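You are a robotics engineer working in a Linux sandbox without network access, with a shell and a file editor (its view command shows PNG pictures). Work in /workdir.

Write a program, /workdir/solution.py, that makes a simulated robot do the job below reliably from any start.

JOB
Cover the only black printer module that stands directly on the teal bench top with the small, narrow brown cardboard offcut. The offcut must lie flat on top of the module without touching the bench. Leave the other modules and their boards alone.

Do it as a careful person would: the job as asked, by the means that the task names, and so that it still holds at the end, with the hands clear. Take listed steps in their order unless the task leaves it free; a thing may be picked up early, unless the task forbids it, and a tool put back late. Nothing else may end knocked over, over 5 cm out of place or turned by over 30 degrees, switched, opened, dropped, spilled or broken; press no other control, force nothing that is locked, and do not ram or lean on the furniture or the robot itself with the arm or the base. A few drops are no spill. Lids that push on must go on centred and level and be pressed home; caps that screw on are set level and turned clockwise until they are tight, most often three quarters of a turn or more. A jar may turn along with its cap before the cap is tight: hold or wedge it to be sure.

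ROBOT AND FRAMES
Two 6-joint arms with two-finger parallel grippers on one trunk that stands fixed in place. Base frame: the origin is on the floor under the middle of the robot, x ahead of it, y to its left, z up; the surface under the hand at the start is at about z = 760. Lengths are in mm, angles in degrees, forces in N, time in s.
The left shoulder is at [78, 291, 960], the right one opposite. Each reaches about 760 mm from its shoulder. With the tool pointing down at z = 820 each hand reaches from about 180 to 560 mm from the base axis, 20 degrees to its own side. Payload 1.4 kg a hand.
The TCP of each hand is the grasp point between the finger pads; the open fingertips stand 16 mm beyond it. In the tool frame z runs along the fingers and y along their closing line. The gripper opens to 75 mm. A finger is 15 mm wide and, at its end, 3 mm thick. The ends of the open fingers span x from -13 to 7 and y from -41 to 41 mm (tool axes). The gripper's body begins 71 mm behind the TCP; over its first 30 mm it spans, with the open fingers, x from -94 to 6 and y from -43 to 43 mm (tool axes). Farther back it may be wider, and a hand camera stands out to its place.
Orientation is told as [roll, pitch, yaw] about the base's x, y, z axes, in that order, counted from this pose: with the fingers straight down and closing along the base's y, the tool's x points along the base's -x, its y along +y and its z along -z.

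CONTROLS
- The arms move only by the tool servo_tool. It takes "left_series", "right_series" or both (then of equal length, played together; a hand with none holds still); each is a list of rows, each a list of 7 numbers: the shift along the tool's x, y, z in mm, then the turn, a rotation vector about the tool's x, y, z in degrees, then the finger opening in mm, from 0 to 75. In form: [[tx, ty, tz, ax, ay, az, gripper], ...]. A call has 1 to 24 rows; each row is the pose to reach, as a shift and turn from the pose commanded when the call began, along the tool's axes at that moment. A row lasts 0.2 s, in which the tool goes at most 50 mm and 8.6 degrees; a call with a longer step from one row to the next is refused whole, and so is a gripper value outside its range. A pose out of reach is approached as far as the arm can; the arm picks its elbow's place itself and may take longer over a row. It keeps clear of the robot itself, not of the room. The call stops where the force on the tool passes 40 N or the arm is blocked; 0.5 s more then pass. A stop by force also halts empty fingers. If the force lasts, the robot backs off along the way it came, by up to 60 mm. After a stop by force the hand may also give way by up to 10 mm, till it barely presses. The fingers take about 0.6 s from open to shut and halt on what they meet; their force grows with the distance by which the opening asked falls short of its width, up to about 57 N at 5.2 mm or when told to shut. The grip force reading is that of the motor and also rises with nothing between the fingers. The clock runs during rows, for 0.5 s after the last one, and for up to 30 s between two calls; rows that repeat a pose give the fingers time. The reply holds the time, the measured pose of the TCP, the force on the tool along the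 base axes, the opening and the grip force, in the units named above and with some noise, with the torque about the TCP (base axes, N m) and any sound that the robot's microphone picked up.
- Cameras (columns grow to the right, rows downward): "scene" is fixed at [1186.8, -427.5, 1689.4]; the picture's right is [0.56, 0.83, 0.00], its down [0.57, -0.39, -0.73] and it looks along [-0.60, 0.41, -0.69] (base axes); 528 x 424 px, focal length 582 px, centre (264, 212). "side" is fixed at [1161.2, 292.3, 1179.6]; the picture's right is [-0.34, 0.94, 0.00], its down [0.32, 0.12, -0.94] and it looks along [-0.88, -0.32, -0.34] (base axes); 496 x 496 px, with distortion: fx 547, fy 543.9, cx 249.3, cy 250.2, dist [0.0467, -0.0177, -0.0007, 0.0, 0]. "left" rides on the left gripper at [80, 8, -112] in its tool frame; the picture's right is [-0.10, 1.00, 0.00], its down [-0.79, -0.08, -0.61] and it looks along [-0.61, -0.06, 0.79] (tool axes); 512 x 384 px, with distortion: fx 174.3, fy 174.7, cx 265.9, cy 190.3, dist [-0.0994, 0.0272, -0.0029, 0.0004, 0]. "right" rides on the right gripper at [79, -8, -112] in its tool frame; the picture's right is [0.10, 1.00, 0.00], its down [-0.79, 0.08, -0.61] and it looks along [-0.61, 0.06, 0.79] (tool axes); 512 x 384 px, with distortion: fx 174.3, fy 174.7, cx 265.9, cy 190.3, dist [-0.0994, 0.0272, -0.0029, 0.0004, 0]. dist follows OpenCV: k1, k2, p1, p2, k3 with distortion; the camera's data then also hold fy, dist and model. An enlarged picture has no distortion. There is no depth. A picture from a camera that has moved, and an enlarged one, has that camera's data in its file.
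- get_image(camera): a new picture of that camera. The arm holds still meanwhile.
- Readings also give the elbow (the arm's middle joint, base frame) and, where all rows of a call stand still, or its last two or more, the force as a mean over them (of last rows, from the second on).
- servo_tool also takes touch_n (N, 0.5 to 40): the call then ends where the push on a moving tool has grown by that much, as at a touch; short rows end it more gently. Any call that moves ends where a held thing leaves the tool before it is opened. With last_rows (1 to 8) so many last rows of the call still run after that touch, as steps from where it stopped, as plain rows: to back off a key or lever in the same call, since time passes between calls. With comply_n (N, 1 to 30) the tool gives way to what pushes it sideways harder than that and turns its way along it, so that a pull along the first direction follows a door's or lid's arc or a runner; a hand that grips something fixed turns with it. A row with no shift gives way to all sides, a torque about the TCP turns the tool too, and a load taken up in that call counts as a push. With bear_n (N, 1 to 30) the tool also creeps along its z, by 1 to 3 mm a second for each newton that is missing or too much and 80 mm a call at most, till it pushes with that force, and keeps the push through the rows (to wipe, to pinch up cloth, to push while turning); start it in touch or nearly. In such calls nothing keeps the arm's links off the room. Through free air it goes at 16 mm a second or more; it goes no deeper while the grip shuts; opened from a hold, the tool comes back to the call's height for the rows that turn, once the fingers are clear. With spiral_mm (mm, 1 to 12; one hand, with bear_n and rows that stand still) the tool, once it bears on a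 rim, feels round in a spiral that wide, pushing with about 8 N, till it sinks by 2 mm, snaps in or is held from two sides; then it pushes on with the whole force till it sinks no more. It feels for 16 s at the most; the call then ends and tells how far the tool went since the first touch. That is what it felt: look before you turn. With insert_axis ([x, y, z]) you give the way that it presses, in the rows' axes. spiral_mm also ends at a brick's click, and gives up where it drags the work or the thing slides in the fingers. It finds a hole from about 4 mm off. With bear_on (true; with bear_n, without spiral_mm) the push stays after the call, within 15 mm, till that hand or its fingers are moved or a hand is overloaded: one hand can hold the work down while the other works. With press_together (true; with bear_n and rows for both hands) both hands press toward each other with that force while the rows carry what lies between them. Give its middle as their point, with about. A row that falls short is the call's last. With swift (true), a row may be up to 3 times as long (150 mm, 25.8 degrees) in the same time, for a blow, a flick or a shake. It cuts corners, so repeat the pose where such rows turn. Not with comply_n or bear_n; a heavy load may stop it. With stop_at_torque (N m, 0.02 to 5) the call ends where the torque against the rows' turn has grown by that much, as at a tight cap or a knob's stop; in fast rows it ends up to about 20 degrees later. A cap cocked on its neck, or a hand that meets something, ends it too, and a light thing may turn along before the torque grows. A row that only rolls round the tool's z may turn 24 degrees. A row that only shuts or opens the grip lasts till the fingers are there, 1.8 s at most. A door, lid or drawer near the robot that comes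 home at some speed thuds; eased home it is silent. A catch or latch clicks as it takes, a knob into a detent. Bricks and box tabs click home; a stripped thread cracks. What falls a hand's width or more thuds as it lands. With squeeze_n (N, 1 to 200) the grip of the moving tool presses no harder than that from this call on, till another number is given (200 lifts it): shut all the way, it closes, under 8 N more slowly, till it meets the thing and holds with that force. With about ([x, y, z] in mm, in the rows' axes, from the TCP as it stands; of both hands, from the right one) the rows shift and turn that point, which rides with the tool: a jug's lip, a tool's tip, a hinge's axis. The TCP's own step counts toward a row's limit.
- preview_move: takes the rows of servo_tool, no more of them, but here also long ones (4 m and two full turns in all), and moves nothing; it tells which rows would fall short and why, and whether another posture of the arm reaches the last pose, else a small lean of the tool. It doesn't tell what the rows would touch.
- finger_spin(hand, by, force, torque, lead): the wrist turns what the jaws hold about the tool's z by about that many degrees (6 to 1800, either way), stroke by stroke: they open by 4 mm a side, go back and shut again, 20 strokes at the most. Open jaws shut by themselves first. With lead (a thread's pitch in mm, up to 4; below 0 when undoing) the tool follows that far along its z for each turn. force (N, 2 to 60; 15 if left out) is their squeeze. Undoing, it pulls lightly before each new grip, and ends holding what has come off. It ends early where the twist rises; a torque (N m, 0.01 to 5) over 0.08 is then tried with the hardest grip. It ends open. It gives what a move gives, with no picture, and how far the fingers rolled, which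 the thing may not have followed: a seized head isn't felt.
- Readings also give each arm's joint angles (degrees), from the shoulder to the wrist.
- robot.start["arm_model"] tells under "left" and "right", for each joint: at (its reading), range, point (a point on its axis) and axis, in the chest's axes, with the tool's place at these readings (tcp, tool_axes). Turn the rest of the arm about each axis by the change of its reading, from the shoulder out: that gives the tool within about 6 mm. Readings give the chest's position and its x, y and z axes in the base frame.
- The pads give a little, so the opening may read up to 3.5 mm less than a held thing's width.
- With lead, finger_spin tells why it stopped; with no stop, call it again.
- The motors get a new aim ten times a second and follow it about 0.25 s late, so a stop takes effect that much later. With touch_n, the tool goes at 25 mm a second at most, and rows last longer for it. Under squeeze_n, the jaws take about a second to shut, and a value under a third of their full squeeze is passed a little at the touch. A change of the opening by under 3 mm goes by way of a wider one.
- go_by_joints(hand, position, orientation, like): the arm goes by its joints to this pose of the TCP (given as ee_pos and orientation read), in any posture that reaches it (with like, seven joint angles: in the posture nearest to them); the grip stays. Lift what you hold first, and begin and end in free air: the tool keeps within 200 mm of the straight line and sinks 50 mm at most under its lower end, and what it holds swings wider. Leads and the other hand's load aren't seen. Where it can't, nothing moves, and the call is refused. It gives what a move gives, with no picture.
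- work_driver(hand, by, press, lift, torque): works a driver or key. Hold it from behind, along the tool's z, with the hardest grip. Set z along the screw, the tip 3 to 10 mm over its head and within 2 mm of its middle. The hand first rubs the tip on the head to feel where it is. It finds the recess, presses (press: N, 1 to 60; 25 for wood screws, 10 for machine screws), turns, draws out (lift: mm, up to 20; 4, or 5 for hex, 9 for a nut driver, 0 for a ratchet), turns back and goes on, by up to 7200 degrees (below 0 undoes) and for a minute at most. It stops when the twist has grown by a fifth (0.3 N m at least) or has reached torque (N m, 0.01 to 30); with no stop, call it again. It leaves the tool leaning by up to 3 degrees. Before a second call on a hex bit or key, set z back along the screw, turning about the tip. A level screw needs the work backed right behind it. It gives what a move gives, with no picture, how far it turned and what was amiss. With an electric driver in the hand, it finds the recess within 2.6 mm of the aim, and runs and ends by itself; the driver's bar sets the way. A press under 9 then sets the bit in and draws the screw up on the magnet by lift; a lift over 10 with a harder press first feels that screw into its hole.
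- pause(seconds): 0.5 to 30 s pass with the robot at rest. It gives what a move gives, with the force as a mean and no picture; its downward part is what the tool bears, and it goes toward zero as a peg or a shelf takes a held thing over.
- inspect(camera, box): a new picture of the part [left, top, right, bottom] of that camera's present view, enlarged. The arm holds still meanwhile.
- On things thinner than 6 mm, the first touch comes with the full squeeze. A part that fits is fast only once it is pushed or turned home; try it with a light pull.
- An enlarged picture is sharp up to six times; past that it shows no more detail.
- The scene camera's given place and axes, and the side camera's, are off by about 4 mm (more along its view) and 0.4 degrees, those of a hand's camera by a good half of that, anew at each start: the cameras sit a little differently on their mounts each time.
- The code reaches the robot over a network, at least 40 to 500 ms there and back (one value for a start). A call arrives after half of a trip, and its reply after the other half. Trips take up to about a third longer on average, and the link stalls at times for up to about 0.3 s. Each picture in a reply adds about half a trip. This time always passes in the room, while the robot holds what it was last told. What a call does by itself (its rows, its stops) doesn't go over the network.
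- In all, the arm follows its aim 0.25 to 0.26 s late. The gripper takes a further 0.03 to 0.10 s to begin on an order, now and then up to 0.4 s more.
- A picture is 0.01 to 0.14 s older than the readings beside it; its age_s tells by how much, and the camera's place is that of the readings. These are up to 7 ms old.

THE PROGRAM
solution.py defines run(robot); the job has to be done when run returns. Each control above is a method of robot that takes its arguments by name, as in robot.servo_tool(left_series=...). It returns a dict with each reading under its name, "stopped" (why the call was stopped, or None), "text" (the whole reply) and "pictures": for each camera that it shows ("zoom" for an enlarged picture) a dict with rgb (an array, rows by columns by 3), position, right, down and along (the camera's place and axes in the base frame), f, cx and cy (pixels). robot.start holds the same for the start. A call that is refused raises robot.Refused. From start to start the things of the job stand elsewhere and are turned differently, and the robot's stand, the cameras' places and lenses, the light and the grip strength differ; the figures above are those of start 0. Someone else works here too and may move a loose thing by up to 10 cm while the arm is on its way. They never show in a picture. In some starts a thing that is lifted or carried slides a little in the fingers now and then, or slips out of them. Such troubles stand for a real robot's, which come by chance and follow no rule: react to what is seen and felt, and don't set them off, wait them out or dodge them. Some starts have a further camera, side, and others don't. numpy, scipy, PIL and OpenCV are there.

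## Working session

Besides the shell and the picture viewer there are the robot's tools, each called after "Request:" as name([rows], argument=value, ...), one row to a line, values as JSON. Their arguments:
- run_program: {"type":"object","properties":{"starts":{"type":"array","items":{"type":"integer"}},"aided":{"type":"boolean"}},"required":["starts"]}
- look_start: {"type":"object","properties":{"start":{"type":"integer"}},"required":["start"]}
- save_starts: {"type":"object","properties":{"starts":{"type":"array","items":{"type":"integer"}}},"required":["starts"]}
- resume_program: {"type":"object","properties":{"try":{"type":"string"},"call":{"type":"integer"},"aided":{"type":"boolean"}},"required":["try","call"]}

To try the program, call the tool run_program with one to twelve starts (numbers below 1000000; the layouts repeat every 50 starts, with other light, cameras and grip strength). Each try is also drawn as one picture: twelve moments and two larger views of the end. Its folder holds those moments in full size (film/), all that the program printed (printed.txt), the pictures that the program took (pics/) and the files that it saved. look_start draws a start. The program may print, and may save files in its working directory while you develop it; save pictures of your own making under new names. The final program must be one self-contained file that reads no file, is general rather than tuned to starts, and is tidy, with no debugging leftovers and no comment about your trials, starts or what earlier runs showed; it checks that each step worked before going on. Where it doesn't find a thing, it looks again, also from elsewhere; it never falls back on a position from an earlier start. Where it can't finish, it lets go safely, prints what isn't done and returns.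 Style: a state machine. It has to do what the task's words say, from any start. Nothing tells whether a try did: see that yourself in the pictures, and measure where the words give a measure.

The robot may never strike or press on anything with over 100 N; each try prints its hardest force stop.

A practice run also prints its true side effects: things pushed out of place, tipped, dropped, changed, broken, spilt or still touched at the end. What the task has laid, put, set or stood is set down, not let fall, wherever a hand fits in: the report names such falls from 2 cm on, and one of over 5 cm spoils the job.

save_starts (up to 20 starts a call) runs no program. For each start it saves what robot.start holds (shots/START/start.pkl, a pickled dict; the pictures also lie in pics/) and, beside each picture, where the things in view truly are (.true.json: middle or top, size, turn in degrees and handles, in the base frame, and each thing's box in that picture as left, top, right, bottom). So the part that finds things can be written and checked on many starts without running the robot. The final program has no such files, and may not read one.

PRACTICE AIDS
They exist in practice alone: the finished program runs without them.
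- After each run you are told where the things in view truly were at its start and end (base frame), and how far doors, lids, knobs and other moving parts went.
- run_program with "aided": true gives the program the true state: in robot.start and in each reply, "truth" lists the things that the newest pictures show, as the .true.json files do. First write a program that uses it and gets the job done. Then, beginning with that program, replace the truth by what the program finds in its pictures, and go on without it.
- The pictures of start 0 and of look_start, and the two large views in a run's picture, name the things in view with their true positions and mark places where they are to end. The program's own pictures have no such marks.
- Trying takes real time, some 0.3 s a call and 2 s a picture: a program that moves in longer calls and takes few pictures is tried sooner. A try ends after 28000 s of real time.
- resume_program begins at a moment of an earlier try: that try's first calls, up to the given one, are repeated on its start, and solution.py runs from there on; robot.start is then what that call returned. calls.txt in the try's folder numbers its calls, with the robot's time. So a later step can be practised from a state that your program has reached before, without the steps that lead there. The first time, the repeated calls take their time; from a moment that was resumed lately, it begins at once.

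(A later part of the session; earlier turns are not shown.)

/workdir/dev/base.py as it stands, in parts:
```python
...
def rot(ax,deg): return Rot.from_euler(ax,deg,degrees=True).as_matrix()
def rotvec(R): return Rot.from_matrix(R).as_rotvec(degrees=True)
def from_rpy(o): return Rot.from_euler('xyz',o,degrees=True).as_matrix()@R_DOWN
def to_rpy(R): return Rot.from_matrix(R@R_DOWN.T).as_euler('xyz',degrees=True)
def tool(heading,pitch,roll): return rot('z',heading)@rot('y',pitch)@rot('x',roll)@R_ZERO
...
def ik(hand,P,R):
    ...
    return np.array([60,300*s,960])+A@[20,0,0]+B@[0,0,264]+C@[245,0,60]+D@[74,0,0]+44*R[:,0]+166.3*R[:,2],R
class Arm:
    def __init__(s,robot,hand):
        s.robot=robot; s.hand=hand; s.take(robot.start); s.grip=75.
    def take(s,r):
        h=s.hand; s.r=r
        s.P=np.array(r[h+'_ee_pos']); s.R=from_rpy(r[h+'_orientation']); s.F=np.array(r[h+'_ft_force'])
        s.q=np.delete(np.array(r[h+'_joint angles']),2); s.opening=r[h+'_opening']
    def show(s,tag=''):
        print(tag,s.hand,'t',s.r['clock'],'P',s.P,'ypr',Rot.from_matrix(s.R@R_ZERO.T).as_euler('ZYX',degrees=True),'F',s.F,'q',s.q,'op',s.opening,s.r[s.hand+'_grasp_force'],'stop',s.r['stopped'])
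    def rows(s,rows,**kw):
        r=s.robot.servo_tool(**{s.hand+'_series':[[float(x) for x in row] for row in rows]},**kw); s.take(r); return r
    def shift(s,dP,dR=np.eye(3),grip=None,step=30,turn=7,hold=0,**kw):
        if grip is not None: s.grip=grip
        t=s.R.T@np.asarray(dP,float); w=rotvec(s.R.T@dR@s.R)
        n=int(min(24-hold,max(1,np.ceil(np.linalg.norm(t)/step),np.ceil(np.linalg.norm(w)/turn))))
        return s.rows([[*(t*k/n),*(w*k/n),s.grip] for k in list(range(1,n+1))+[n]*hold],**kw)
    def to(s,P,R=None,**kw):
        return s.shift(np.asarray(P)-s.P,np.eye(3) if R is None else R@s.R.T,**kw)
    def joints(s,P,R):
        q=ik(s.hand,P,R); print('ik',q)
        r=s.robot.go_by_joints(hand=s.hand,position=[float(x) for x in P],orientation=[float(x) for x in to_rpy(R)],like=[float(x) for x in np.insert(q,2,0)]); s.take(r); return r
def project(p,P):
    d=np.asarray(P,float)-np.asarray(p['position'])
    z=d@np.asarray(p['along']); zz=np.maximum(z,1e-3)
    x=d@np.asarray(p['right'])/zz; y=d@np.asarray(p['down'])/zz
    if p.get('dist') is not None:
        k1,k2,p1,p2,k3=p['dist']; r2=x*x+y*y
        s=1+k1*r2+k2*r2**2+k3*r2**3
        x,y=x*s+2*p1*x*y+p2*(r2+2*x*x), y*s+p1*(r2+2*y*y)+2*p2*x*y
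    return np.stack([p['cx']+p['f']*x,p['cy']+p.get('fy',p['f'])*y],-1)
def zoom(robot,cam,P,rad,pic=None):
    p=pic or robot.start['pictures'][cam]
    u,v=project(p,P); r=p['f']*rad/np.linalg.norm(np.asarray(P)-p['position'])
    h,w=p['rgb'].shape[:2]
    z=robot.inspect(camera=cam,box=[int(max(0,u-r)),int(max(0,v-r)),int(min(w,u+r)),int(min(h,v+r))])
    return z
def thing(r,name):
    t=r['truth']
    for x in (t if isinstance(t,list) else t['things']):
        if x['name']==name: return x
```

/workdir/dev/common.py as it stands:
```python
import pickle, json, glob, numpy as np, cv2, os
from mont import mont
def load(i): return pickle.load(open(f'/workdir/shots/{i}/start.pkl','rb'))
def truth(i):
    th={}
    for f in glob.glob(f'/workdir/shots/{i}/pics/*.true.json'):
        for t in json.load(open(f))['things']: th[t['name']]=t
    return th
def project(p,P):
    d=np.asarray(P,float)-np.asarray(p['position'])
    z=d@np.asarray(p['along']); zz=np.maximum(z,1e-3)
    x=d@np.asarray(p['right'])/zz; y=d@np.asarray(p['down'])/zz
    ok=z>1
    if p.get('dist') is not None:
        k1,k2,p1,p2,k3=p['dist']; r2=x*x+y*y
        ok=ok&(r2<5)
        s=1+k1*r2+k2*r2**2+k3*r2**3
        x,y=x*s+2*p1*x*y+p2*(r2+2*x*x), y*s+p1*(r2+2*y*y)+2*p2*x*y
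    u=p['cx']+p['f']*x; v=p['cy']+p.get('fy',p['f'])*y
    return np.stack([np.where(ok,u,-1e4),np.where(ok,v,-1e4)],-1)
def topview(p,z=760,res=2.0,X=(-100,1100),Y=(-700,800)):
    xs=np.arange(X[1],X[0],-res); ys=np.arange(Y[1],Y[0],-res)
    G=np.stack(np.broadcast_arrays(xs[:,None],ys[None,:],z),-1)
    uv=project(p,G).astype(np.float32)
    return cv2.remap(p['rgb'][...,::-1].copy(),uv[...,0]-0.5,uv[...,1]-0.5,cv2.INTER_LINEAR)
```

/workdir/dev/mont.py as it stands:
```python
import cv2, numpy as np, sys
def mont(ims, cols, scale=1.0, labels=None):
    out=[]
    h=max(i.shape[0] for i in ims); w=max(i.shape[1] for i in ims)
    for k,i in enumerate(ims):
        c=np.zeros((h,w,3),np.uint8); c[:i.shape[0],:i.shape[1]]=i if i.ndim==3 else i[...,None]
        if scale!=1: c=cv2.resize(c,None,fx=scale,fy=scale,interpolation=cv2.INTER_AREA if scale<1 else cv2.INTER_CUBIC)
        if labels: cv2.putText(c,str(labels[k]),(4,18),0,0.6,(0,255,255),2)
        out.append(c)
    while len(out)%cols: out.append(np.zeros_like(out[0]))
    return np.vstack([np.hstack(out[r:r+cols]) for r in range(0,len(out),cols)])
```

Request:
run_program(starts=[0], aided=true)

```text
start 0: the program ran to its end; ended at 15 s after 18 calls; force stops 0; side effects: none; picture: runs/004_start0/film.png
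truly, at the start (base frame, mm): cardboard offcut middle [470.0, 135.0, 761.0], turned -15.0 degrees; printer module middle [593.0, -142.0, 776.0], turned 162.0 degrees; screwdriver cord middle [332.0, -456.0, 766.0]
truly, at the end (base frame, mm): cardboard offcut middle [470.0, 135.0, 761.0], turned -15.0 degrees; printer module middle [593.0, -142.0, 776.0], turned 162.0 degrees; screwdriver cord middle [332.0, -456.0, 766.0]; supply switch middle [148.0, -584.0, 819.0], turned to 11.0 degrees (shut -11.0, open 11.0); printer module middle [1049.0, 210.0, 779.0], turned 45.0 degrees; screwdriver speed dial middle [171.0, -624.0, 824.0], turned to 50.0 degrees (shut -50.0, open 50.0); screwdriver power supply middle [163.0, -615.0, 787.0], turned -135.0 degrees; printer module middle [1058.0, 315.0, 779.0], turned 48.0 degrees; printer module middle [1095.0, 162.0, 779.0], turned 42.0 degrees; electric screwdriver middle [599.0, -527.0, 779.0], turned -39.0 degrees; printer module middle [1106.0, 268.0, 779.0], turned 46.0 degrees
truly, parts that move: start lever turns from 0 (shut) to 5 (open) degrees: -0 at the start, -0 to -0 on the way, -0 at the end; supply switch turns from -11 (shut) to 11 (open) degrees: 11 at the start, 11 to 11 on the way, 11 at the end; screwdriver speed dial turns from -50 (shut) to 50 (open) degrees: 50 at the start, 50 to 50 on the way, 50 at the end
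] F [ 1.8 -1.4  0.7] q [ 11.4  60.4 105.8 -77.2  81.8 -89.9] op 74.9 0.1 stop None
 left t 9.4 P [658.7 198.9 855.5] ypr [-20.3   0.4  90. ] F [-1.8  0.4  3.5] q [ 11.2  61.8 106.4 -77.8  80.9 -90. ] op 74.9 0.1 stop None
 left t 10.3 P [658.8 200.3 856. ] ypr [-20.2   0.4  90. ] F [ 0.7 -1.   0.1] q [ 11.1  61.8 106.4 -77.8  80.8 -90. ] op 74.9 0.1 stop None
ik [  0.2  63.6  99.6 -73.2  70.2  90. ]
 left t 12.8 P [658.6 199.  859.8] ypr [-20.1   0.1 -89.8] F [-4.  -0.9  1.7] q [  0.3  63.4 100.  -73.3  70.2  89.8] op 74.9 0.2 stop None
 left t 14.4 P [660.  199.5 861.7] ypr [-20.   -0.1 -89.9] F [-3.8  0.1  1.2] q [  0.3  63.4  99.7 -73.2  70.2  90. ] op 0.0 38.8 stop None
[{'name': 'cardboard offcut', 'centre': [470.0, 135.0, 761.0], 'size': [260.0, 125.0, 3.0], 'yaw': -15.0, 'tilt': 0, 'foot_top_z': [760.0, 763.0]}, {'name': 'printer module', 'centre': [593.0, -142.0, 776.0], 'size': [71.0, 80.0, 32.0], 'yaw': 162.0, 'tilt': 0, 'foot_top_z': [760.0, 792.0]}, {'name': 'screwdriver cord', 'centre': [332.0, -456.0, 766.0], 'corners': [[409.0, -702.0, 765.0], [512.0, -635.0, 786.0], [364.0, -234.0, 764.0], [83.0, -516.0, 766.0]], 'top_z': 787.0}, {'name': 'supply switch', 'centre': [148.0, -584.0, 819.0], 'handles': [[149.0, -584.0, 823.0]], 'moves': 'turns', 'axis': [0.71, 0.71, 0.0], 'pivot': [148.0, -583.0, 816.0], 'now': 11.0, 'shut_open': [-11.0, 11.0]}, {'name': 'printer module', 'centre': [1049.0, 210.0, 779.0], 'size': [71.0, 62.0, 32.0], 'yaw': 45.0, 'tilt': 180, 'foot_top_z': [763.0, 795.0]}, {'name': 'screwdriver speed dial', 'centre': [171.0, -624.0, 824.0], 'handles': [[171.0, -624.0, 827.0]], 'moves': 'turns', 'axis': [0.0, 0.0, -1.0], 'pivot': [171.0, -624.0, 815.0], 'now': 50.0, 'shut_open': [-50.0, 50.0]}, {'name': 'screwdriver power supply', 'centre': [163.0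, -615.0, 787.0], 'size': [80.0, 125.0, 55.0], 'yaw': -135.0, 'tilt': 0, 'foot_top_z': [760.0, 815.0]}, {'name': 'printer module', 'centre': [1058.0, 315.0, 779.0], 'size': [71.0, 62.0, 32.0], 'yaw': 48.0, 'tilt': 180, 'foot_top_z': [763.0, 795.0]}, {'name': 'printer module', 'centre': [1095.0, 162.0, 779.0], 'size': [71.0, 62.0, 32.0], 'yaw': 42.0, 'tilt': 180, 'foot_top_z': [763.0, 795.0]}, {'name': 'electric screwdriver', 'centre': [599.0, -527.0, 779.0], 'size': [47.0, 42.0, 278.0], 'yaw': -39.0, 'tilt': 87, 'foot_top_z': [750.0, 807.0]}, {'name': 'printer module', 'centre': [1106.0, 268.0, 779.0], 'size': [71.0, 62.0, 32.0], 'yaw': 46.0, 'tilt': 180, 'foot_top_z': [763.0, 795.0]}]
```

```bash
cd /workdir/dev; ls ../runs/004_start0 ../runs/004_start0/*/; cat ../runs/004_start0/calls.txt | cut -c1-150; python3 -c "
from common import *
fs=sorted(glob.glob('../runs/004_start0/pics/*.png')); fs=[f for f in fs if not os.path.basename(f).startswith('000')]
cv2.imwrite('m.png',mont([cv2.imread(f) for f in fs],4,0.95,[os.path.basename(f) for f in fs]))"
```

```text
../runs/004_start0:
calls.txt
film
film.png
pics
printed.txt
solution.py

../runs/004_start0/film/:
00_0s.png
01_0s.png
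02_7s.png
03_7s.png
04_7s.png
05_7s.png
06_13s.png
07_13s.png
08_13s.png
09_13s.png
10_15s.png
11_15s.png

../runs/004_start0/pics/:
000_left.json
000_left.png
000_right.json
000_right.png
000_scene.json
000_scene.png
000_side.json
000_side.png
001_zoom.json
001_zoom.png
002_zoom.json
002_zoom.png
005_right.json
005_right.png
006_zoom.json
006_zoom.png
012_zoom.json
012_zoom.png
013_zoom.json
013_zoom.png
014_left.json
014_left.png
018_zoom.json
018_zoom.png
019_zoom.json
019_zoom.png
020_left.json
020_left.png
1 0.2 s inspect
2 0.4 s inspect
3 2.7 s servo_tool
4 3.6 s servo_tool
5 3.8 s get_image
6 3.9 s inspect
7 6.8 s servo_tool
8 8.6 s go_by_joints
9 9.4 s servo_tool
10 10.3 s servo_tool
11 10.4 s inspect
12 10.6 s inspect
13 10.8 s get_image
14 12.8 s go_by_joints
15 14.4 s servo_tool
16 14.5 s inspect
17 14.7 s inspect
18 14.9 s get_image
```

View /workdir/dev/m.png

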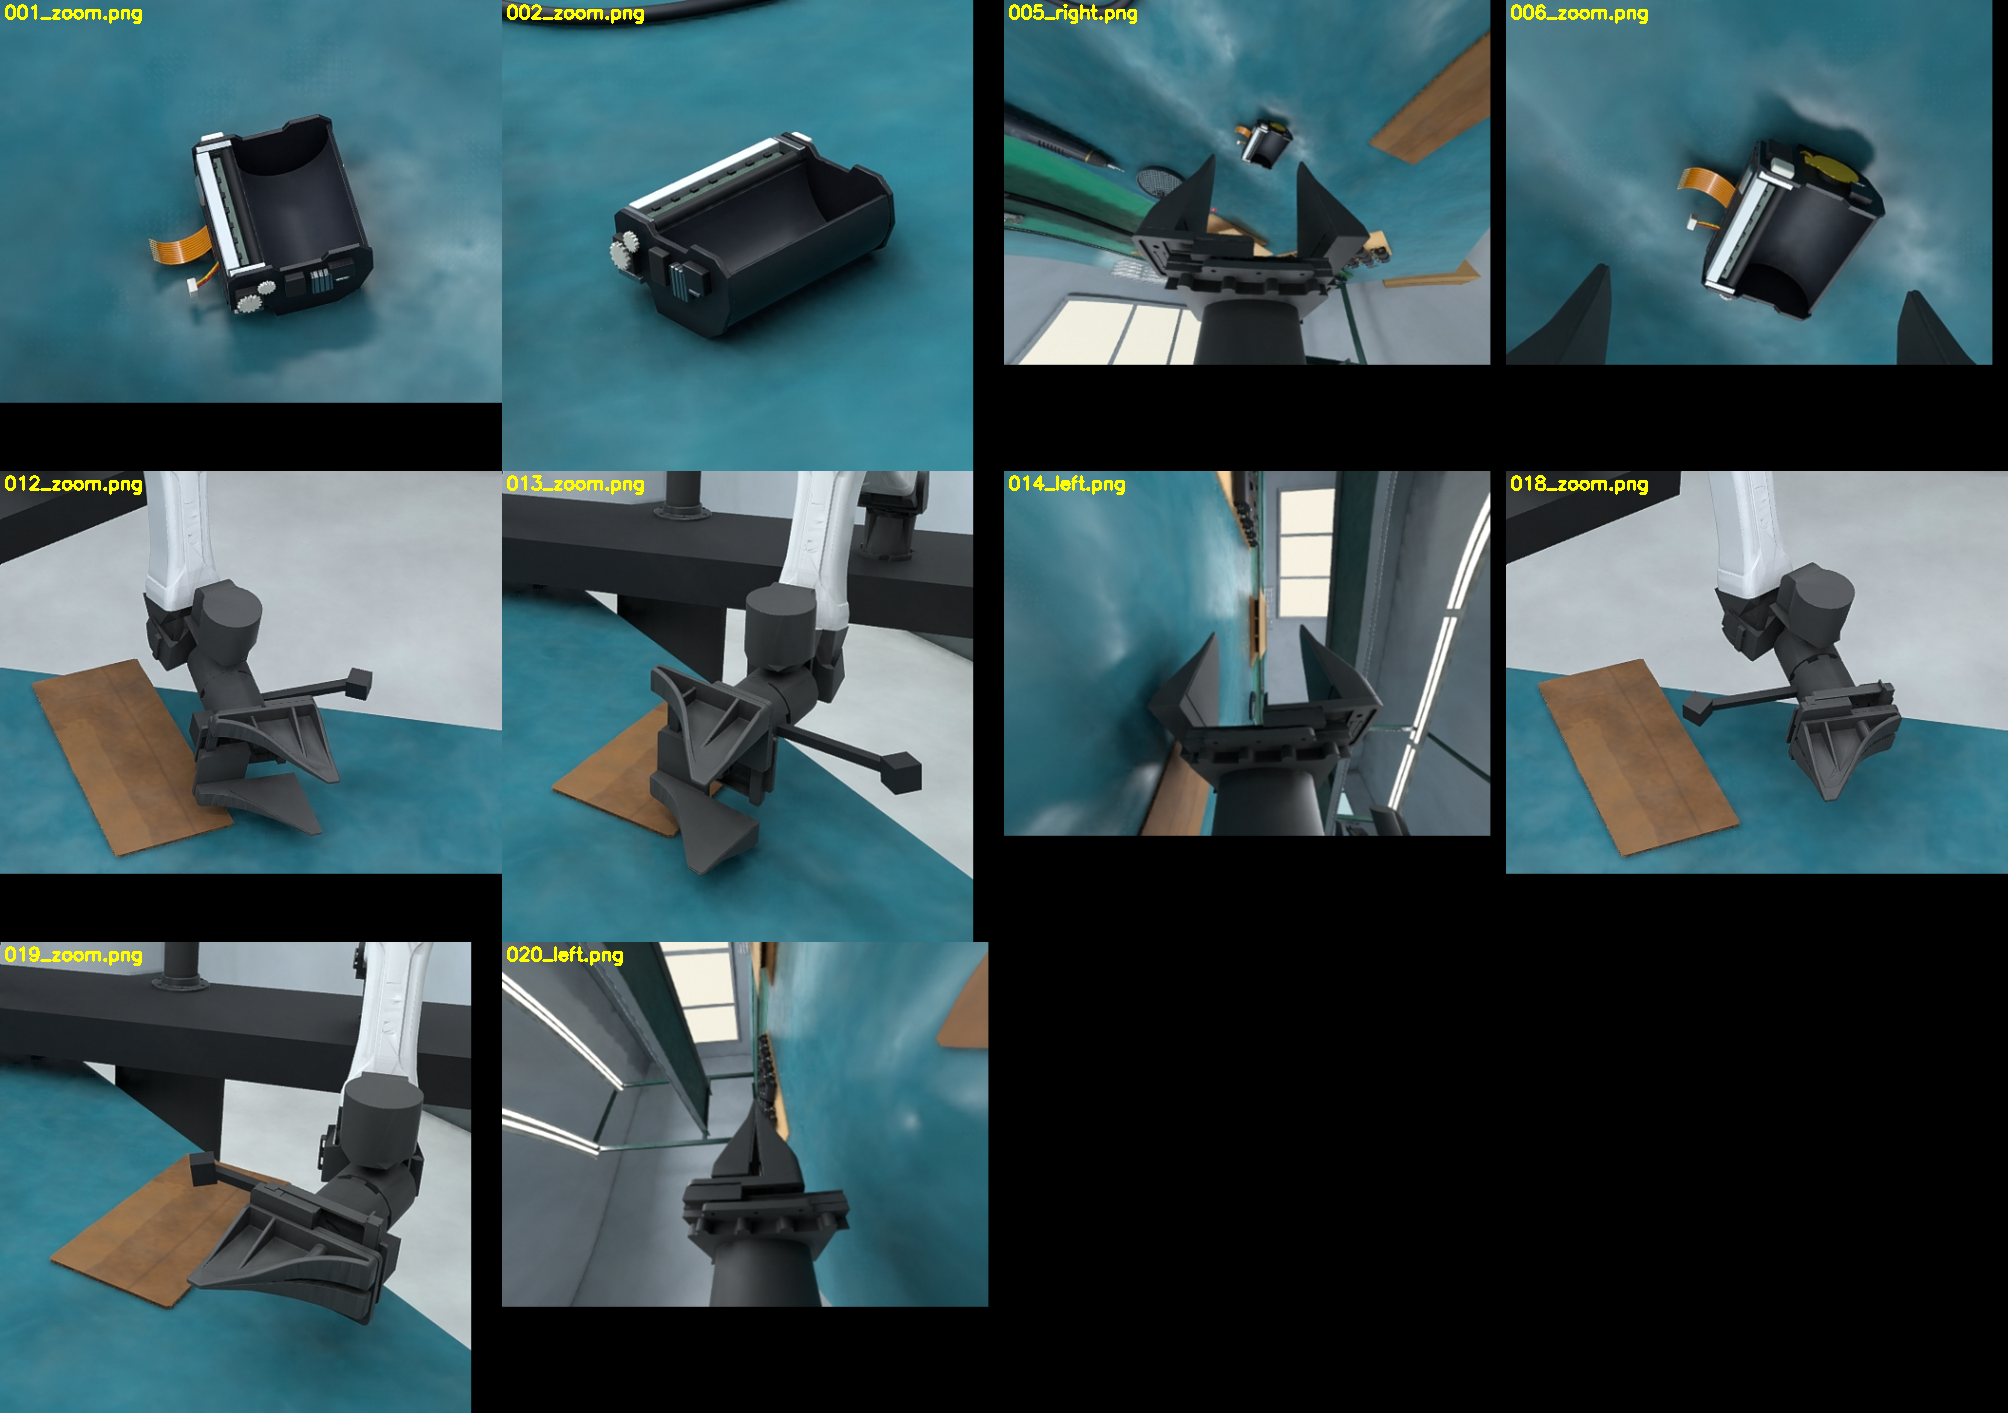

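```bash
cd /workdir/dev; cat > e2.py <<'E'
def card(robot,tag):
    r=robot.get_image(camera='scene'); c=thing(r,'cardboard offcut'); print('   CARD',tag,c['centre'],c['yaw'],c['tilt'],c['foot_top_z']); return np.array(c['centre']),c['yaw']
def run(robot):
    L=Arm(robot,'left'); Rr=Arm(robot,'right')
    Rr.to([250,-330,1020],tool(0,90,0))
    c,y=card(robot,'start')
    def down(P,R,grip):
        L.to([P[0],P[1],820],R,grip=grip); L.to([P[0],P[1],800],R); L.show('above')
        r=L.shift([0,0,-40],step=4,touch_n=4); L.show('touch'); print(r['text'].split('\n')[0:2], r['stopped'])
    down(c,tool(0,90,0),0)
    card(robot,'touched')
    zoom(robot,'side',L.P,100)
    r=L.shift([60,0,0],step=6,bear_n=5); L.show('drag'); print(r['text'])
    c,y=card(robot,'drag centre +60 x')
    L.shift([0,0,40]); L.show('up')
    u=np.array([np.cos(np.radians(y)),np.sin(np.radians(y)),0]); v=np.array([-u[1],u[0],0])
    down(c+90*u,tool(0,90,0),0)
    r=L.shift(-60*v,step=6,bear_n=3); L.show('drag')
    c,y=card(robot,'drag off centre -60 v')
    r=L.shift([0,0,0],rot('z',-30),turn=3,bear_n=5); L.show('twist')
    c,y=card(robot,'twist closed -30')
    L.shift([0,0,40]); L.show('up')
    down(c,tool(0,90,0),75)
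    zoom(robot,'side',L.P,100)
    r=L.shift([0,0,0],rot('z',-30),turn=3,bear_n=6); L.show('twist')
    c,y=card(robot,'twist open -30')
    r=L.shift([0,0,0],rot('z',-30),turn=3,bear_n=12); L.show('twist')
    c,y=card(robot,'twist open -30')
    zoom(robot,'side',L.P,100)
    r=L.shift([0,70,0],rot('z',30),step=6,turn=3,bear_n=8); L.show('twist')
    c,y=card(robot,'twist open +30 and y+70')
    L.shift([0,0,40]); L.show('up')
    c,y=card(robot,'end')
E
cat base.py e2.py > ../solution.py
```

```text
(no output)
```

Request:
run_program(starts=[0], aided=true)

```text
start 0: the program ran to its end; ended at 34 s after 31 calls; force stops 6, the hardest at 40 N; side effects: none; picture: runs/005_start0/film.png
truly, at the start (base frame, mm): cardboard offcut middle [470.0, 135.0, 761.0], turned -15.0 degrees; printer module middle [593.0, -142.0, 776.0], turned 162.0 degrees; screwdriver cord middle [332.0, -456.0, 766.0]
truly, at the end (base frame, mm): cardboard offcut middle [476.0, 135.0, 761.0], turned -15.0 degrees; printer module middle [593.0, -142.0, 776.0], turned 162.0 degrees; screwdriver cord middle [332.0, -456.0, 766.0]; supply switch middle [148.0, -584.0, 819.0], turned to 11.0 degrees (shut -11.0, open 11.0); screwdriver speed dial middle [171.0, -624.0, 824.0], turned to 50.0 degrees (shut -50.0, open 50.0); screwdriver power supply middle [163.0, -615.0, 787.0], turned -135.0 degrees; screw jar lid middle [14.0, -601.0, 814.0], turned -135.0 degrees; screw jar middle [14.0, -601.0, 789.0], turned -135.0 degrees
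truly, parts that move: supply switch turns from -11 (shut) to 11 (open) degrees: 11 at the start, 11 to 11 on the way, 11 at the end; screwdriver speed dial turns from -50 (shut) to 50 (open) degrees: 50 at the start, 50 to 50 on the way, 50 at the end
 P [531.1 108.6 781. ] ypr [-17.8  85.1 -17.7] F [12.2 -4.3 -0.9] q [20.5 76.1 27.5 71.4 90.3 20.3] op 0.2 0.4 stop stopped in row 8 (left hand): the force on the tool passed its limit at 40 N (the readings are from after the stop); the commanded pose is now the measured one
   CARD drag off centre -60 v [475.0, 133.0, 761.0] -15.0 0 [760.0, 763.0]
twist left t 18.0 P [534.7 108.9 787.6] ypr [-31.   83.4 -21.4] F [10.2 -3.6  1.2] q [20.6 75.2 27.9 70.5 88.8 11. ] op 0.2 0.0 stop stopped in row 5 (left hand): the force on the tool passed its limit at 40 N (the readings are from after the stop); the commanded pose is now the measured one
   CARD twist closed -30 [475.0, 133.0, 761.0] -15.0 0 [760.0, 763.0]
up left t 19.4 P [530.1 111.7 785.6] ypr [-35.1  84.9 -25.5] F [ 2.1 -2.2 -2.9] q [20.5 76.4 25.8 72.8 88.7 11. ] op 0.2 0.0 stop stopped in row 2 (left hand): the force on the tool passed its limit at 40 N (the readings are from after the stop); the commanded pose is now the measured one
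above left t 21.4 P [473.3 133.  795.4] ypr [-179.9   89.2 -180. ] F [12.2 -4.8 -2.7] q [20.  58.7 59.3 62.7 89.8 20. ] op 74.8 0.0 stop None
touch left t 23.0 P [489.1 127.2 802.6] ypr [-24.2  86.6 -24.3] F [ 3.7 -2.1  0.7] q [20.  57.7 58.8 60.  89.7 20.1] op 74.8 0.1 stop stopped in row 5 (left hand): the force on the tool changed by as much as was asked; the commanded pose now lies on the row's line, as far along as the tool got
['clock: 23.0', 'left_ee_pos: [489.1, 127.2, 802.6]'] stopped in row 5 (left hand): the force on the tool changed by as much as was asked; the commanded pose now lies on the row's line, as far along as the tool got
twist left t 25.8 P [484.9 133.4 780.1] ypr [-65.1  88.1 -36.2] F [-7.6  4.1  3.3] q [21.6 61.  58.  59.7 88.7 -7.2] op 74.8 0.1 stop None
   CARD twist open -30 [475.0, 133.0, 761.0] -15.0 0 [760.0, 763.0]
twist left t 28.6 P [475.7 145.1 779. ] ypr [ 137.6   87.3 -164.9] F [ 2.5 -0.4 12.2] q [ 23.9  60.1  60.8  61.6  90.8 -33.5] op 74.4 0.1 stop None
   CARD twist open -30 [475.0, 133.0, 761.0] -15.0 0 [760.0, 763.0]
twist left t 32.1 P [489.9 152.  782.8] ypr [-88.   79.  -56.2] F [-2.2 -8.5 12.7] q [ 16.6  57.2  64.6  54.6  79.5 -14.9] op 73.9 0.0 stop None
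   CARD twist open +30 and y+70 [476.0, 134.0, 761.0] -15.0 0 [760.0, 763.0]
up left t 33.3 P [487.  190.3 787.6] ypr [-97.5  85.5 -67.9] F [-7.1  1.7  0.8] q [ 14.2  56.8  64.5  58.2  85.5 -15.3] op 74.6 0.1 stop None
   CARD end [476.0, 135.0, 761.0] -15.0 0 [760.0, 763.0]
```

```bash
cd /workdir; cat $(ls -d runs/*|tail -1)/printed.txt
```

```text
   CARD start [470.0, 135.0, 761.0] -15.0 0 [760.0, 763.0]
above left t 5.9 P [471.5 134.6 801.9] ypr [-90.   89.8 -90. ] F [ 5.7 -1.7  1.1] q [19.9 56.5 61.8 61.6 89.8 19.9] op 0.2 39.7 stop None
touch left t 6.9 P [470.7 134.4 800.7] ypr [-116.6   89.8 -116.6] F [-0.5 -0.3  0.1] q [19.9 56.5 62.1 61.4 89.8 19.9] op 0.2 38.7 stop stopped in row 2 (left hand): the force on the tool changed by as much as was asked; the commanded pose now lies on the row's line, as far along as the tool got
['clock: 6.9', 'left_ee_pos: [470.7, 134.4, 800.7]'] stopped in row 2 (left hand): the force on the tool changed by as much as was asked; the commanded pose now lies on the row's line, as far along as the tool got
   CARD touched [470.0, 135.0, 761.0] -15.0 0 [760.0, 763.0]
drag left t 9.8 P [552.9 121.4 806.1] ypr [-21.9  81.1 -21.5] F [-10.    2.    9.5] q [18.3 77.8 18.2 75.1 89.4 18. ] op 0.2 39.0 stop None
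clock: 9.8
left_ee_pos: [552.9, 121.4, 806.1]
left_orientation: [-3.3, -8.3, -0.1]
left_ft_force: [-10.0, 2.0, 9.5]
left_wrist_torque: [-0.47, -1.71, 0.04]
left_opening: 0.2
left_grasp_force: 39.0
left_joint angles: [18.3, 77.8, 0.0, 18.2, 75.1, 89.4, 18.0]
left_elbow: [324.9, 212.5, 1019.4]
left hand out of reach, approached as far as the arm can: row 9 (row 9: the arm can't take that pose from this posture; short by 1.0 mm and 0.0 degrees)
right_ee_pos: [249.2, -330.0, 1016.5]
right_orientation: [-0.2, 0.5, 0.0]
right_ft_force: [0.0, 0.9, 0.0]
right_wrist_torque: [0.02, 0.04, 0.02]
right_opening: 75.0
right_grasp_force: 0.1
right_joint angles: [-7.1, -7.1, 0.0, 103.0, 84.6, 90.3, -7.1]
right_elbow: [48.2, -298.9, 1221.3]
left joints allow a turn about the tool's z of: [0.0, -100.0]
chest position: [-0.4, -0.2, 960.0]
chest axes: [[1.0, 0.0, 0.0003], [0.0, 1.0, 0.0], [-0.0003, 0.0, 1.0]]
   CARD drag centre +60 x [474.0, 134.0, 761.0] -15.0 0 [760.0, 763.0]
up left t 11.2 P [554.4 119.2 801.2] ypr [-26.8  80.2 -26.4] F [ 0.   0.6 -1.1] q [18.2 75.1 24.9 70.3 88.5 17.8] op 0.2 0.0 stop stopped in row 2 (left hand): the force on the tool passed its limit at 40 N (the readings are from after the stop); the commanded pose is now the measured one
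above left t 13.1 P [532.2 124.6 779.8] ypr [-41.4  86.  -40.9] F [10.7 -3.4 -1.2] q [18.3 77.5 25.3 73.7 88.4 17.8] op 0.2 0.2 stop stopped in row 2 (left hand): the force on the tool passed its limit at 40 N (the readings are from after the stop); the commanded pose is now the measured one
touch left t 14.2 P [533.6 124.6 787.3] ypr [-37.6  85.4 -37.1] F [-11.2   3.5   0.9] q [18.3 75.9 26.7 73.  88.4 17.8] op 0.2 0.1 stop stopped in row 2 (left hand): the force on the tool changed by as much as was asked; the commanded pose now lies on the row's line, as far along as the tool got
['clock: 14.2', 'left_ee_pos: [533.6, 124.6, 787.3]'] stopped in row 2 (left hand): the force on the tool changed by as much as was asked; the commanded pose now lies on the row's line, as far along as the tool got
drag left t 16.2 P [531.1 108.6 781. ] ypr [-17.8  85.1 -17.7] F [12.2 -4.3 -0.9] q [20.5 76.1 27.5 71.4 90.3 20.3] op 0.2 0.4 stop stopped in row 8 (left hand): the force on the tool passed its limit at 40 N (the readings are from after the stop); the commanded pose is now the measured one
   CARD drag off centre -60 v [475.0, 133.0, 761.0] -15.0 0 [760.0, 763.0]
twist left t 18.0 P [534.7 108.9 787.6] ypr [-31.   83.4 -21.4] F [10.2 -3.6  1.2] q [20.6 75.2 27.9 70.5 88.8 11. ] op 0.2 0.0 stop stopped in row 5 (left hand): the force on the tool passed its limit at 40 N (the readings are from after the stop); the commanded pose is now the measured one
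   CARD twist closed -30 [475.0, 133.0, 761.0] -15.0 0 [760.0, 763.0]
up left t 19.4 P [530.1 111.7 785.6] ypr [-35.1  84.9 -25.5] F [ 2.1 -2.2 -2.9] q [20.5 76.4 25.8 72.8 88.7 11. ] op 0.2 0.0 stop stopped in row 2 (left hand): the force on the tool passed its limit at 40 N (the readings are from after the stop); the commanded pose is now the measured one
above left t 21.4 P [473.3 133.  795.4] ypr [-179.9   89.2 -180. ] F [12.2 -4.8 -2.7] q [20.  58.7 59.3 62.7 89.8 20. ] op 74.8 0.0 stop None
touch left t 23.0 P [489.1 127.2 802.6] ypr [-24.2  86.6 -24.3] F [ 3.7 -2.1  0.7] q [20.  57.7 58.8 60.  89.7 20.1] op 74.8 0.1 stop stopped in row 5 (left hand): the force on the tool changed by as much as was asked; the commanded pose now lies on the row's line, as far along as the tool got
['clock: 23.0', 'left_ee_pos: [489.1, 127.2, 802.6]'] stopped in row 5 (left hand): the force on the tool changed by as much as was asked; the commanded pose now lies on the row's line, as far along as the tool got
twist left t 25.8 P [484.9 133.4 780.1] ypr [-65.1  88.1 -36.2] F [-7.6  4.1  3.3] q [21.6 61.  58.  59.7 88.7 -7.2] op 74.8 0.1 stop None
   CARD twist open -30 [475.0, 133.0, 761.0] -15.0 0 [760.0, 763.0]
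twist left t 28.6 P [475.7 145.1 779. ] ypr [ 137.6   87.3 -164.9] F [ 2.5 -0.4 12.2] q [ 23.9  60.1  60.8  61.6  90.8 -33.5] op 74.4 0.1 stop None
   CARD twist open -30 [475.0, 133.0, 761.0] -15.0 0 [760.0, 763.0]
twist left t 32.1 P [489.9 152.  782.8] ypr [-88.   79.  -56.2] F [-2.2 -8.5 12.7] q [ 16.6  57.2  64.6  54.6  79.5 -14.9] op 73.9 0.0 stop None
   CARD twist open +30 and y+70 [476.0, 134.0, 761.0] -15.0 0 [760.0, 763.0]
up left t 33.3 P [487.  190.3 787.6] ypr [-97.5  85.5 -67.9] F [-7.1  1.7  0.8] q [ 14.2  56.8  64.5  58.2  85.5 -15.3] op 74.6 0.1 stop None
   CARD end [476.0, 135.0, 761.0] -15.0 0 [760.0, 763.0]
```

```bash
cd /workdir/dev; python3 - <<'E'
s=open('base.py').read()
a=s.index('class Arm:'); b=s.index('def project')
s=s[:a]+'''class Arm:
    def __init__(s,robot,hand):
        s.robot=robot; s.hand=hand; s.take(robot.start); s.grip=75.; s.cP=s.P.copy(); s.cR=s.R.copy()
    def take(s,r):
        h=s.hand; s.r=r
        s.P=np.array(r[h+'_ee_pos']); s.R=from_rpy(r[h+'_orientation']); s.F=np.array(r[h+'_ft_force'])
        s.q=np.delete(np.array(r[h+'_joint angles']),2); s.opening=r[h+'_opening']
    def show(s,tag=''):
        print(tag,s.hand[0],'t',s.r['clock'],'P',s.P,'lag',s.P-s.cP,rotvec(s.R@s.cR.T),'F',s.F,'q',s.q,'op',s.opening,s.r[s.hand+'_grasp_force'],(s.r['stopped'] or '')[:90],[l for l in s.r['text'].split('\\n') if 'reach' in l or 'sound' in l])
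    def to(s,P=None,R=None,grip=None,step=25,turn=6,hold=0,**kw):
        if grip is not None: s.grip=grip
        P=s.cP if P is None else np.asarray(P,float); R=s.cR if R is None else R
        t=s.cR.T@(P-s.cP); w=rotvec(s.cR.T@R)
        n=int(min(24-hold,max(1,np.ceil(np.linalg.norm(t)/step),np.ceil(np.linalg.norm(w)/turn))))
        rows=[[*(t*k/n),*(w*k/n),s.grip] for k in list(range(1,n+1))+[n]*hold]
        r=s.robot.servo_tool(**{s.hand+'_series':[[float(x) for x in row] for row in rows]},**kw); s.take(r)
        s.cP,s.cR=(s.P.copy(),s.R.copy()) if r['stopped'] else (P,R)
        return r
    def shift(s,dP,dR=np.eye(3),**kw):
        return s.to(s.cP+dP,dR@s.cR,**kw)
    def joints(s,P,R):
        q=ik(s.hand,P,R)
        r=s.robot.go_by_joints(hand=s.hand,position=[float(x) for x in P],orientation=[float(x) for x in to_rpy(R)],like=[float(x) for x in np.insert(q,2,0)]); s.take(r)
        s.cP,s.cR=np.asarray(P,float),R
        return r
def card(robot,tag,cam='scene'):
    r=robot.get_image(camera=cam); c=thing(r,'cardboard offcut'); print('   CARD',tag,c['centre'],c['yaw'],c['tilt'],c['foot_top_z']); return np.array(c['centre']),c['yaw']
'''+s[b:]
open('base.py','w').write(s)
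E
cat > e2.py <<'E'
def run(robot):
    L=Arm(robot,'left'); Rr=Arm(robot,'right')
    Rr.to([250,-330,1020],tool(0,90,0))
    c,y=card(robot,'start')
    def down(P,R,grip,zs):
        L.to(grip=grip,hold=3)
        L.joints([P[0],P[1],820],R); L.show('above')
        for z in zs:
            L.to([P[0],P[1],z],step=6); L.show(f'z{z}')
    down(c,tool(-20,65,0),0,[795,785,780,775,770,765,760,755])
    card(robot,'touched')
    zoom(robot,'side',L.P,100)
    r=L.shift([50,0,0],step=8); L.show('drag')
    c,y=card(robot,'drag centre +50 x')
    r=L.shift([0,40,0],step=8); L.show('drag')
    c,y=card(robot,'drag centre +40 y')
    L.shift([0,0,60]); L.show('up')
    c,y=card(robot,'up')
    u=np.array([np.cos(np.radians(y)),np.sin(np.radians(y)),0]); v=np.array([-u[1],u[0],0])
    down(c+70*u,tool(-20,60,0),0,[785,765])
    r=L.shift(-60*v,step=6); L.show('drag')
    c,y=card(robot,'drag off centre -60 v')
    r=L.shift([0,0,0],rot('z',-30),turn=3); L.show('twist')
    c,y=card(robot,'twist closed -30')
    L.shift([0,0,60]); L.show('up')
    down(c,tool(-10,65,0),75,[785,770,755])
    zoom(robot,'side',L.P,100)
    r=L.shift([0,0,0],rot('z',-30),turn=3); L.show('twist')
    c,y=card(robot,'twist open -30')
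    zoom(robot,'side',L.P,100)
    r=L.shift([0,70,0],rot('z',30),step=6,turn=3); L.show('twist')
    c,y=card(robot,'twist open +30 and y+70')
    L.shift([0,0,60]); L.show('up')
    c,y=card(robot,'end')
E
cat base.py e2.py > ../solution.py
```

```text
(no output)
```

Request:
run_program(starts=[0], aided=true)

```text
start 0: the program ran to its end; ended at 47 s after 42 calls; force stops 0; side effects: none; picture: runs/006_start0/film.png
truly, at the start (base frame, mm): cardboard offcut middle [470.0, 135.0, 761.0], turned -15.0 degrees; printer module middle [593.0, -142.0, 776.0], turned 162.0 degrees; screwdriver cord middle [332.0, -456.0, 766.0]
truly, at the end (base frame, mm): cardboard offcut middle [479.0, 135.0, 761.0], turned -15.0 degrees; printer module middle [593.0, -142.0, 776.0], turned 162.0 degrees; screwdriver cord middle [332.0, -456.0, 766.0]; supply switch middle [148.0, -584.0, 819.0], turned to 11.0 degrees (shut -11.0, open 11.0); screwdriver speed dial middle [171.0, -624.0, 824.0], turned to 50.0 degrees (shut -50.0, open 50.0); screwdriver power supply middle [163.0, -615.0, 787.0], turned -135.0 degrees; screw jar lid middle [14.0, -601.0, 814.0], turned -135.0 degrees; screw jar middle [14.0, -601.0, 789.0], turned -135.0 degrees
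truly, parts that move: supply switch turns from -11 (shut) to 11 (open) degrees: 11 at the start, 11 to 11 on the way, 11 at the end; screwdriver speed dial turns from -50 (shut) to 50 (open) degrees: 50 at the start, 50 to 50 on the way, 50 at the end
3.0, 135.0, 761.0] -15.0 0 [760.0, 763.0]
up l t 19.3 P [511.5 171.9 804.3] lag [ -8.5  -3.1 -10.7] [-0.2  1.9  0. ] F [-0.3 -0.9 -2. ] q [15.3 40.7 91.  25.2 87.3 -4. ] op 0.1 39.5  []
   CARD up [476.0, 139.0, 761.0] -15.0 0 [760.0, 763.0]
above l t 21.8 P [543.8 120.8 824.8] lag [ 0.2 -0.1  4.8] [-0.1 -0.4 -0.1] F [-7.5  3.1  0.3] q [20.3 43.1 83.7 22.8 90.1  0.2] op 0.1 38.8  []
z785 l t 23.6 P [545.7 119.4 792.9] lag [ 2.1 -1.5  7.9] [-0.3 -0.4 -0.3] F [ 1.1 -0.7  2. ] q [20.4 46.5 85.5 17.4 90.   0.2] op 0.1 39.3  []
z765 l t 25.1 P [546.3 118.9 787.9] lag [ 2.7 -2.  22.9] [-0.3 -0.6 -0.3] F [-1.5  0.9  6.7] q [20.4 47.1 85.7 16.4 90.   0.2] op 0.1 39.2  []
drag l t 27.7 P [546.6  78.3 789.8] lag [18.5 15.4 24.8] [ 2.  -3.9  2. ] F [-3.9  4.7  3.4] q [26.3 49.  82.5 16.  97.2  5.4] op 0.1 39.0  []
   CARD drag off centre -60 v [477.0, 134.0, 761.0] -15.0 0 [760.0, 763.0]
twist l t 30.6 P [546.4  66.7 789.1] lag [18.3  3.8 24.1] [ 0.1 -4.6  1.6] F [-4.   1.9  6.1] q [ 24.3  50.1  80.5  17.7  79.9 -22.2] op 0.1 39.3  []
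   CARD twist closed -30 [477.0, 133.0, 761.0] -15.0 0 [760.0, 763.0]
up l t 32.0 P [527.1  69.2 814.2] lag [ -1.    6.3 -10.8] [1.1 0.6 0.5] F [ 1.5  0.2 -3.7] q [ 24.4  47.4  77.6  28.4  78.5 -22.3] op 0.1 39.5  []
above l t 35.1 P [475.1 130.8 815.1] lag [-1.9 -2.2 -4.9] [ 0.2  1.  -0.3] F [ 7.  -3.2 -2.2] q [22.9 35.2 97.8 23.6 95.1 11.6] op 74.7 0.0  []
z785 l t 36.9 P [479.  130.1 792. ] lag [ 2.  -2.9  7. ] [-0.4 -0.3 -0.2] F [-0.6 -1.1  1.3] q [ 22.8  37.6 100.2  17.3  95.1  11.6] op 74.7 0.1  []
z770 l t 38.2 P [478.4 130.1 787. ] lag [ 1.4 -2.9 17. ] [-0.4 -0.3 -0.2] F [-2.5 -0.6  7.3] q [ 22.8  38.1 100.7  16.3  95.1  11.6] op 74.7 0.0  []
z755 l t 39.4 P [478.9 129.7 785.2] lag [ 1.9 -3.3 30.2] [-0.  -0.6 -0.1] F [-4.4  0.6 15.6] q [ 23.1  38.4 100.8  15.9  95.6  11.7] op 74.4 0.0  []
twist l t 42.2 P [476.1 135.3 784.7] lag [-0.9  2.3 29.7] [ 1.4 -0.3  1.8] F [-8.7  1.6 15.7] q [ 21.   38.2 100.7  17.4  84.1 -16.3] op 74.3 0.0  []
   CARD twist open -30 [477.0, 133.0, 761.0] -15.0 0 [760.0, 763.0]
twist l t 45.7 P [500.  166.4 788. ] lag [ 23.  -36.6  33. ] [-6.5 -5.7 -3.7] F [-0.8 -5.6  9.8] q [ 15.1  35.8 107.3   4.9  86.2   3.7] op 74.5 0.0  []
   CARD twist open +30 and y+70 [479.0, 135.0, 761.0] -15.0 0 [760.0, 763.0]
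up l t 47.1 P [470.5 201.7 806.2] lag [-6.5 -1.3 -8.8] [-0.6  1.3 -0.2] F [ 0.1 -0.1 -2.4] q [ 13.4  31.2 106.8  18.1  90.5   3.3] op 74.8 0.1  []
   CARD end [479.0, 135.0, 761.0] -15.0 0 [760.0, 763.0]
```

```bash
cd /workdir; head -22 $(ls -d runs/*|tail -1)/printed.txt
```

```text
   CARD start [470.0, 135.0, 761.0] -15.0 0 [760.0, 763.0]
above l t 6.0 P [470.8 132.2 823.2] lag [ 0.8 -2.8  3.2] [-0.3 -0.4 -0.1] F [-4.6  0.8  1.6] q [ 22.3  32.2 101.1  21.2  90.8   2.1] op 0.1 39.6  []
z795 l t 7.6 P [471.7 131.3 800.8] lag [ 1.7 -3.7  5.8] [-0.4 -0.5  0. ] F [-1.1 -0.3  2. ] q [ 22.4  34.9 102.6  17.   90.8   2.2] op 0.1 39.1  []
z785 l t 8.6 P [471.7 131.5 791.3] lag [ 1.7 -3.5  6.3] [-0.4 -0.5  0. ] F [-0.1 -0.6  1.3] q [ 22.4  36.  103.2  15.2  90.8   2.2] op 0.1 39.0  []
z780 l t 9.4 P [471.8 131.4 787.4] lag [ 1.8 -3.6  7.4] [-0.3 -0.4  0. ] F [-1.4  0.3  3.2] q [ 22.4  36.6 103.3  14.6  90.8   2.2] op 0.1 39.1  []
z775 l t 10.3 P [471.8 131.4 786.5] lag [ 1.8 -3.6 11.5] [-0.3 -0.4  0. ] F [-0.6 -0.8  7.2] q [ 22.4  36.7 103.4  14.4  90.8   2.2] op 0.1 39.1  []
z770 l t 11.1 P [471.9 131.3 786.1] lag [ 1.9 -3.7 16.1] [-0.4 -0.5  0. ] F [-1.9 -0.6  9. ] q [ 22.4  36.7 103.4  14.3  90.8   2.2] op 0.1 39.6  []
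z765 l t 11.9 P [471.8 131.2 785.7] lag [ 1.8 -3.8 20.7] [-0.4 -0.5  0. ] F [-3.1  0.5  8.8] q [ 22.4  36.8 103.5  14.1  90.8   2.2] op 0.1 39.0  []
z760 l t 12.8 P [471.9 131.1 785.3] lag [ 1.9 -3.9 25.3] [-0.4 -0.6  0. ] F [-4.4  0.5 13.9] q [ 22.4  36.9 103.5  14.   90.8   2.2] op 0.1 39.2  []
z755 l t 13.6 P [472.1 131.  784.8] lag [ 2.1 -4.  29.8] [-0.5 -0.6 -0. ] F [-5.5  0.5 15.4] q [ 22.4  36.9 103.5  13.8  90.8   2.2] op 0.1 38.9  []
   CARD touched [471.0, 135.0, 761.0] -15.0 0 [760.0, 763.0]
drag l t 16.0 P [478.3 133.2 780.7] lag [-41.7  -1.8  25.7] [ 0.2  8.5 -0.7] F [-14.    2.1  17.3] q [20.7 44.2 89.5 29.4 87.4  1. ] op 0.1 39.0  []
   CARD drag centre +50 x [472.0, 135.0, 761.0] -15.0 0 [760.0, 763.0]
drag l t 17.9 P [486.6 140.3 781.2] lag [-33.4 -34.7  26.2] [-6.6  7.5 -2.5] F [-4.9 -4.6 14.2] q [17.  43.2 92.2 24.8 80.  -1.7] op 0.1 39.2  []
   CARD drag centre +40 y [473.0, 135.0, 761.0] -15.0 0 [760.0, 763.0]
up l t 19.3 P [511.5 171.9 804.3] lag [ -8.5  -3.1 -10.7] [-0.2  1.9  0. ] F [-0.3 -0.9 -2. ] q [15.3 40.7 91.  25.2 87.3 -4. ] op 0.1 39.5  []
   CARD up [476.0, 139.0, 761.0] -15.0 0 [760.0, 763.0]
above l t 21.8 P [543.8 120.8 824.8] lag [ 0.2 -0.1  4.8] [-0.1 -0.4 -0.1] F [-7.5  3.1  0.3] q [20.3 43.1 83.7 22.8 90.1  0.2] op 0.1 38.8  []
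z785 l t 23.6 P [545.7 119.4 792.9] lag [ 2.1 -1.5  7.9] [-0.3 -0.4 -0.3] F [ 1.1 -0.7  2. ] q [20.4 46.5 85.5 17.4 90.   0.2] op 0.1 39.3  []
z765 l t 25.1 P [546.3 118.9 787.9] lag [ 2.7 -2.  22.9] [-0.3 -0.6 -0.3] F [-1.5  0.9  6.7] q [20.4 47.1 85.7 16.4 90.   0.2] op 0.1 39.2  []
drag l t 27.7 P [546.6  78.3 789.8] lag [18.5 15.4 24.8] [ 2.  -3.9  2. ] F [-3.9  4.7  3.4] q [26.3 49.  82.5 16.  97.2  5.4] op 0.1 39.0  []
   CARD drag off centre -60 v [477.0, 134.0, 761.0] -15.0 0 [760.0, 763.0]
```

```bash
cd /workdir/dev; cat > pv.py <<'E'
import sys
from common import *
run=sys.argv[1]; pat=sys.argv[2] if len(sys.argv)>2 else '*zoom*'; cols=int(sys.argv[3]) if len(sys.argv)>3 else 4; sc=float(sys.argv[4]) if len(sys.argv)>4 else 0.8
d=sorted(glob.glob('/workdir/runs/*'))[-1] if run=='last' else glob.glob(f'/workdir/runs/{run}*')[0]
fs=[]
for p in pat.split(','): fs+=glob.glob(f'{d}/pics/{p}.png')
fs=sorted(set(fs))
cv2.imwrite('/workdir/dev/m.png',mont([cv2.imread(f) for f in fs],cols,sc,[os.path.basename(f)[:-4] for f in fs]))
E
python3 pv.py last '*zoom*' 3
```

```text
(no output)
```

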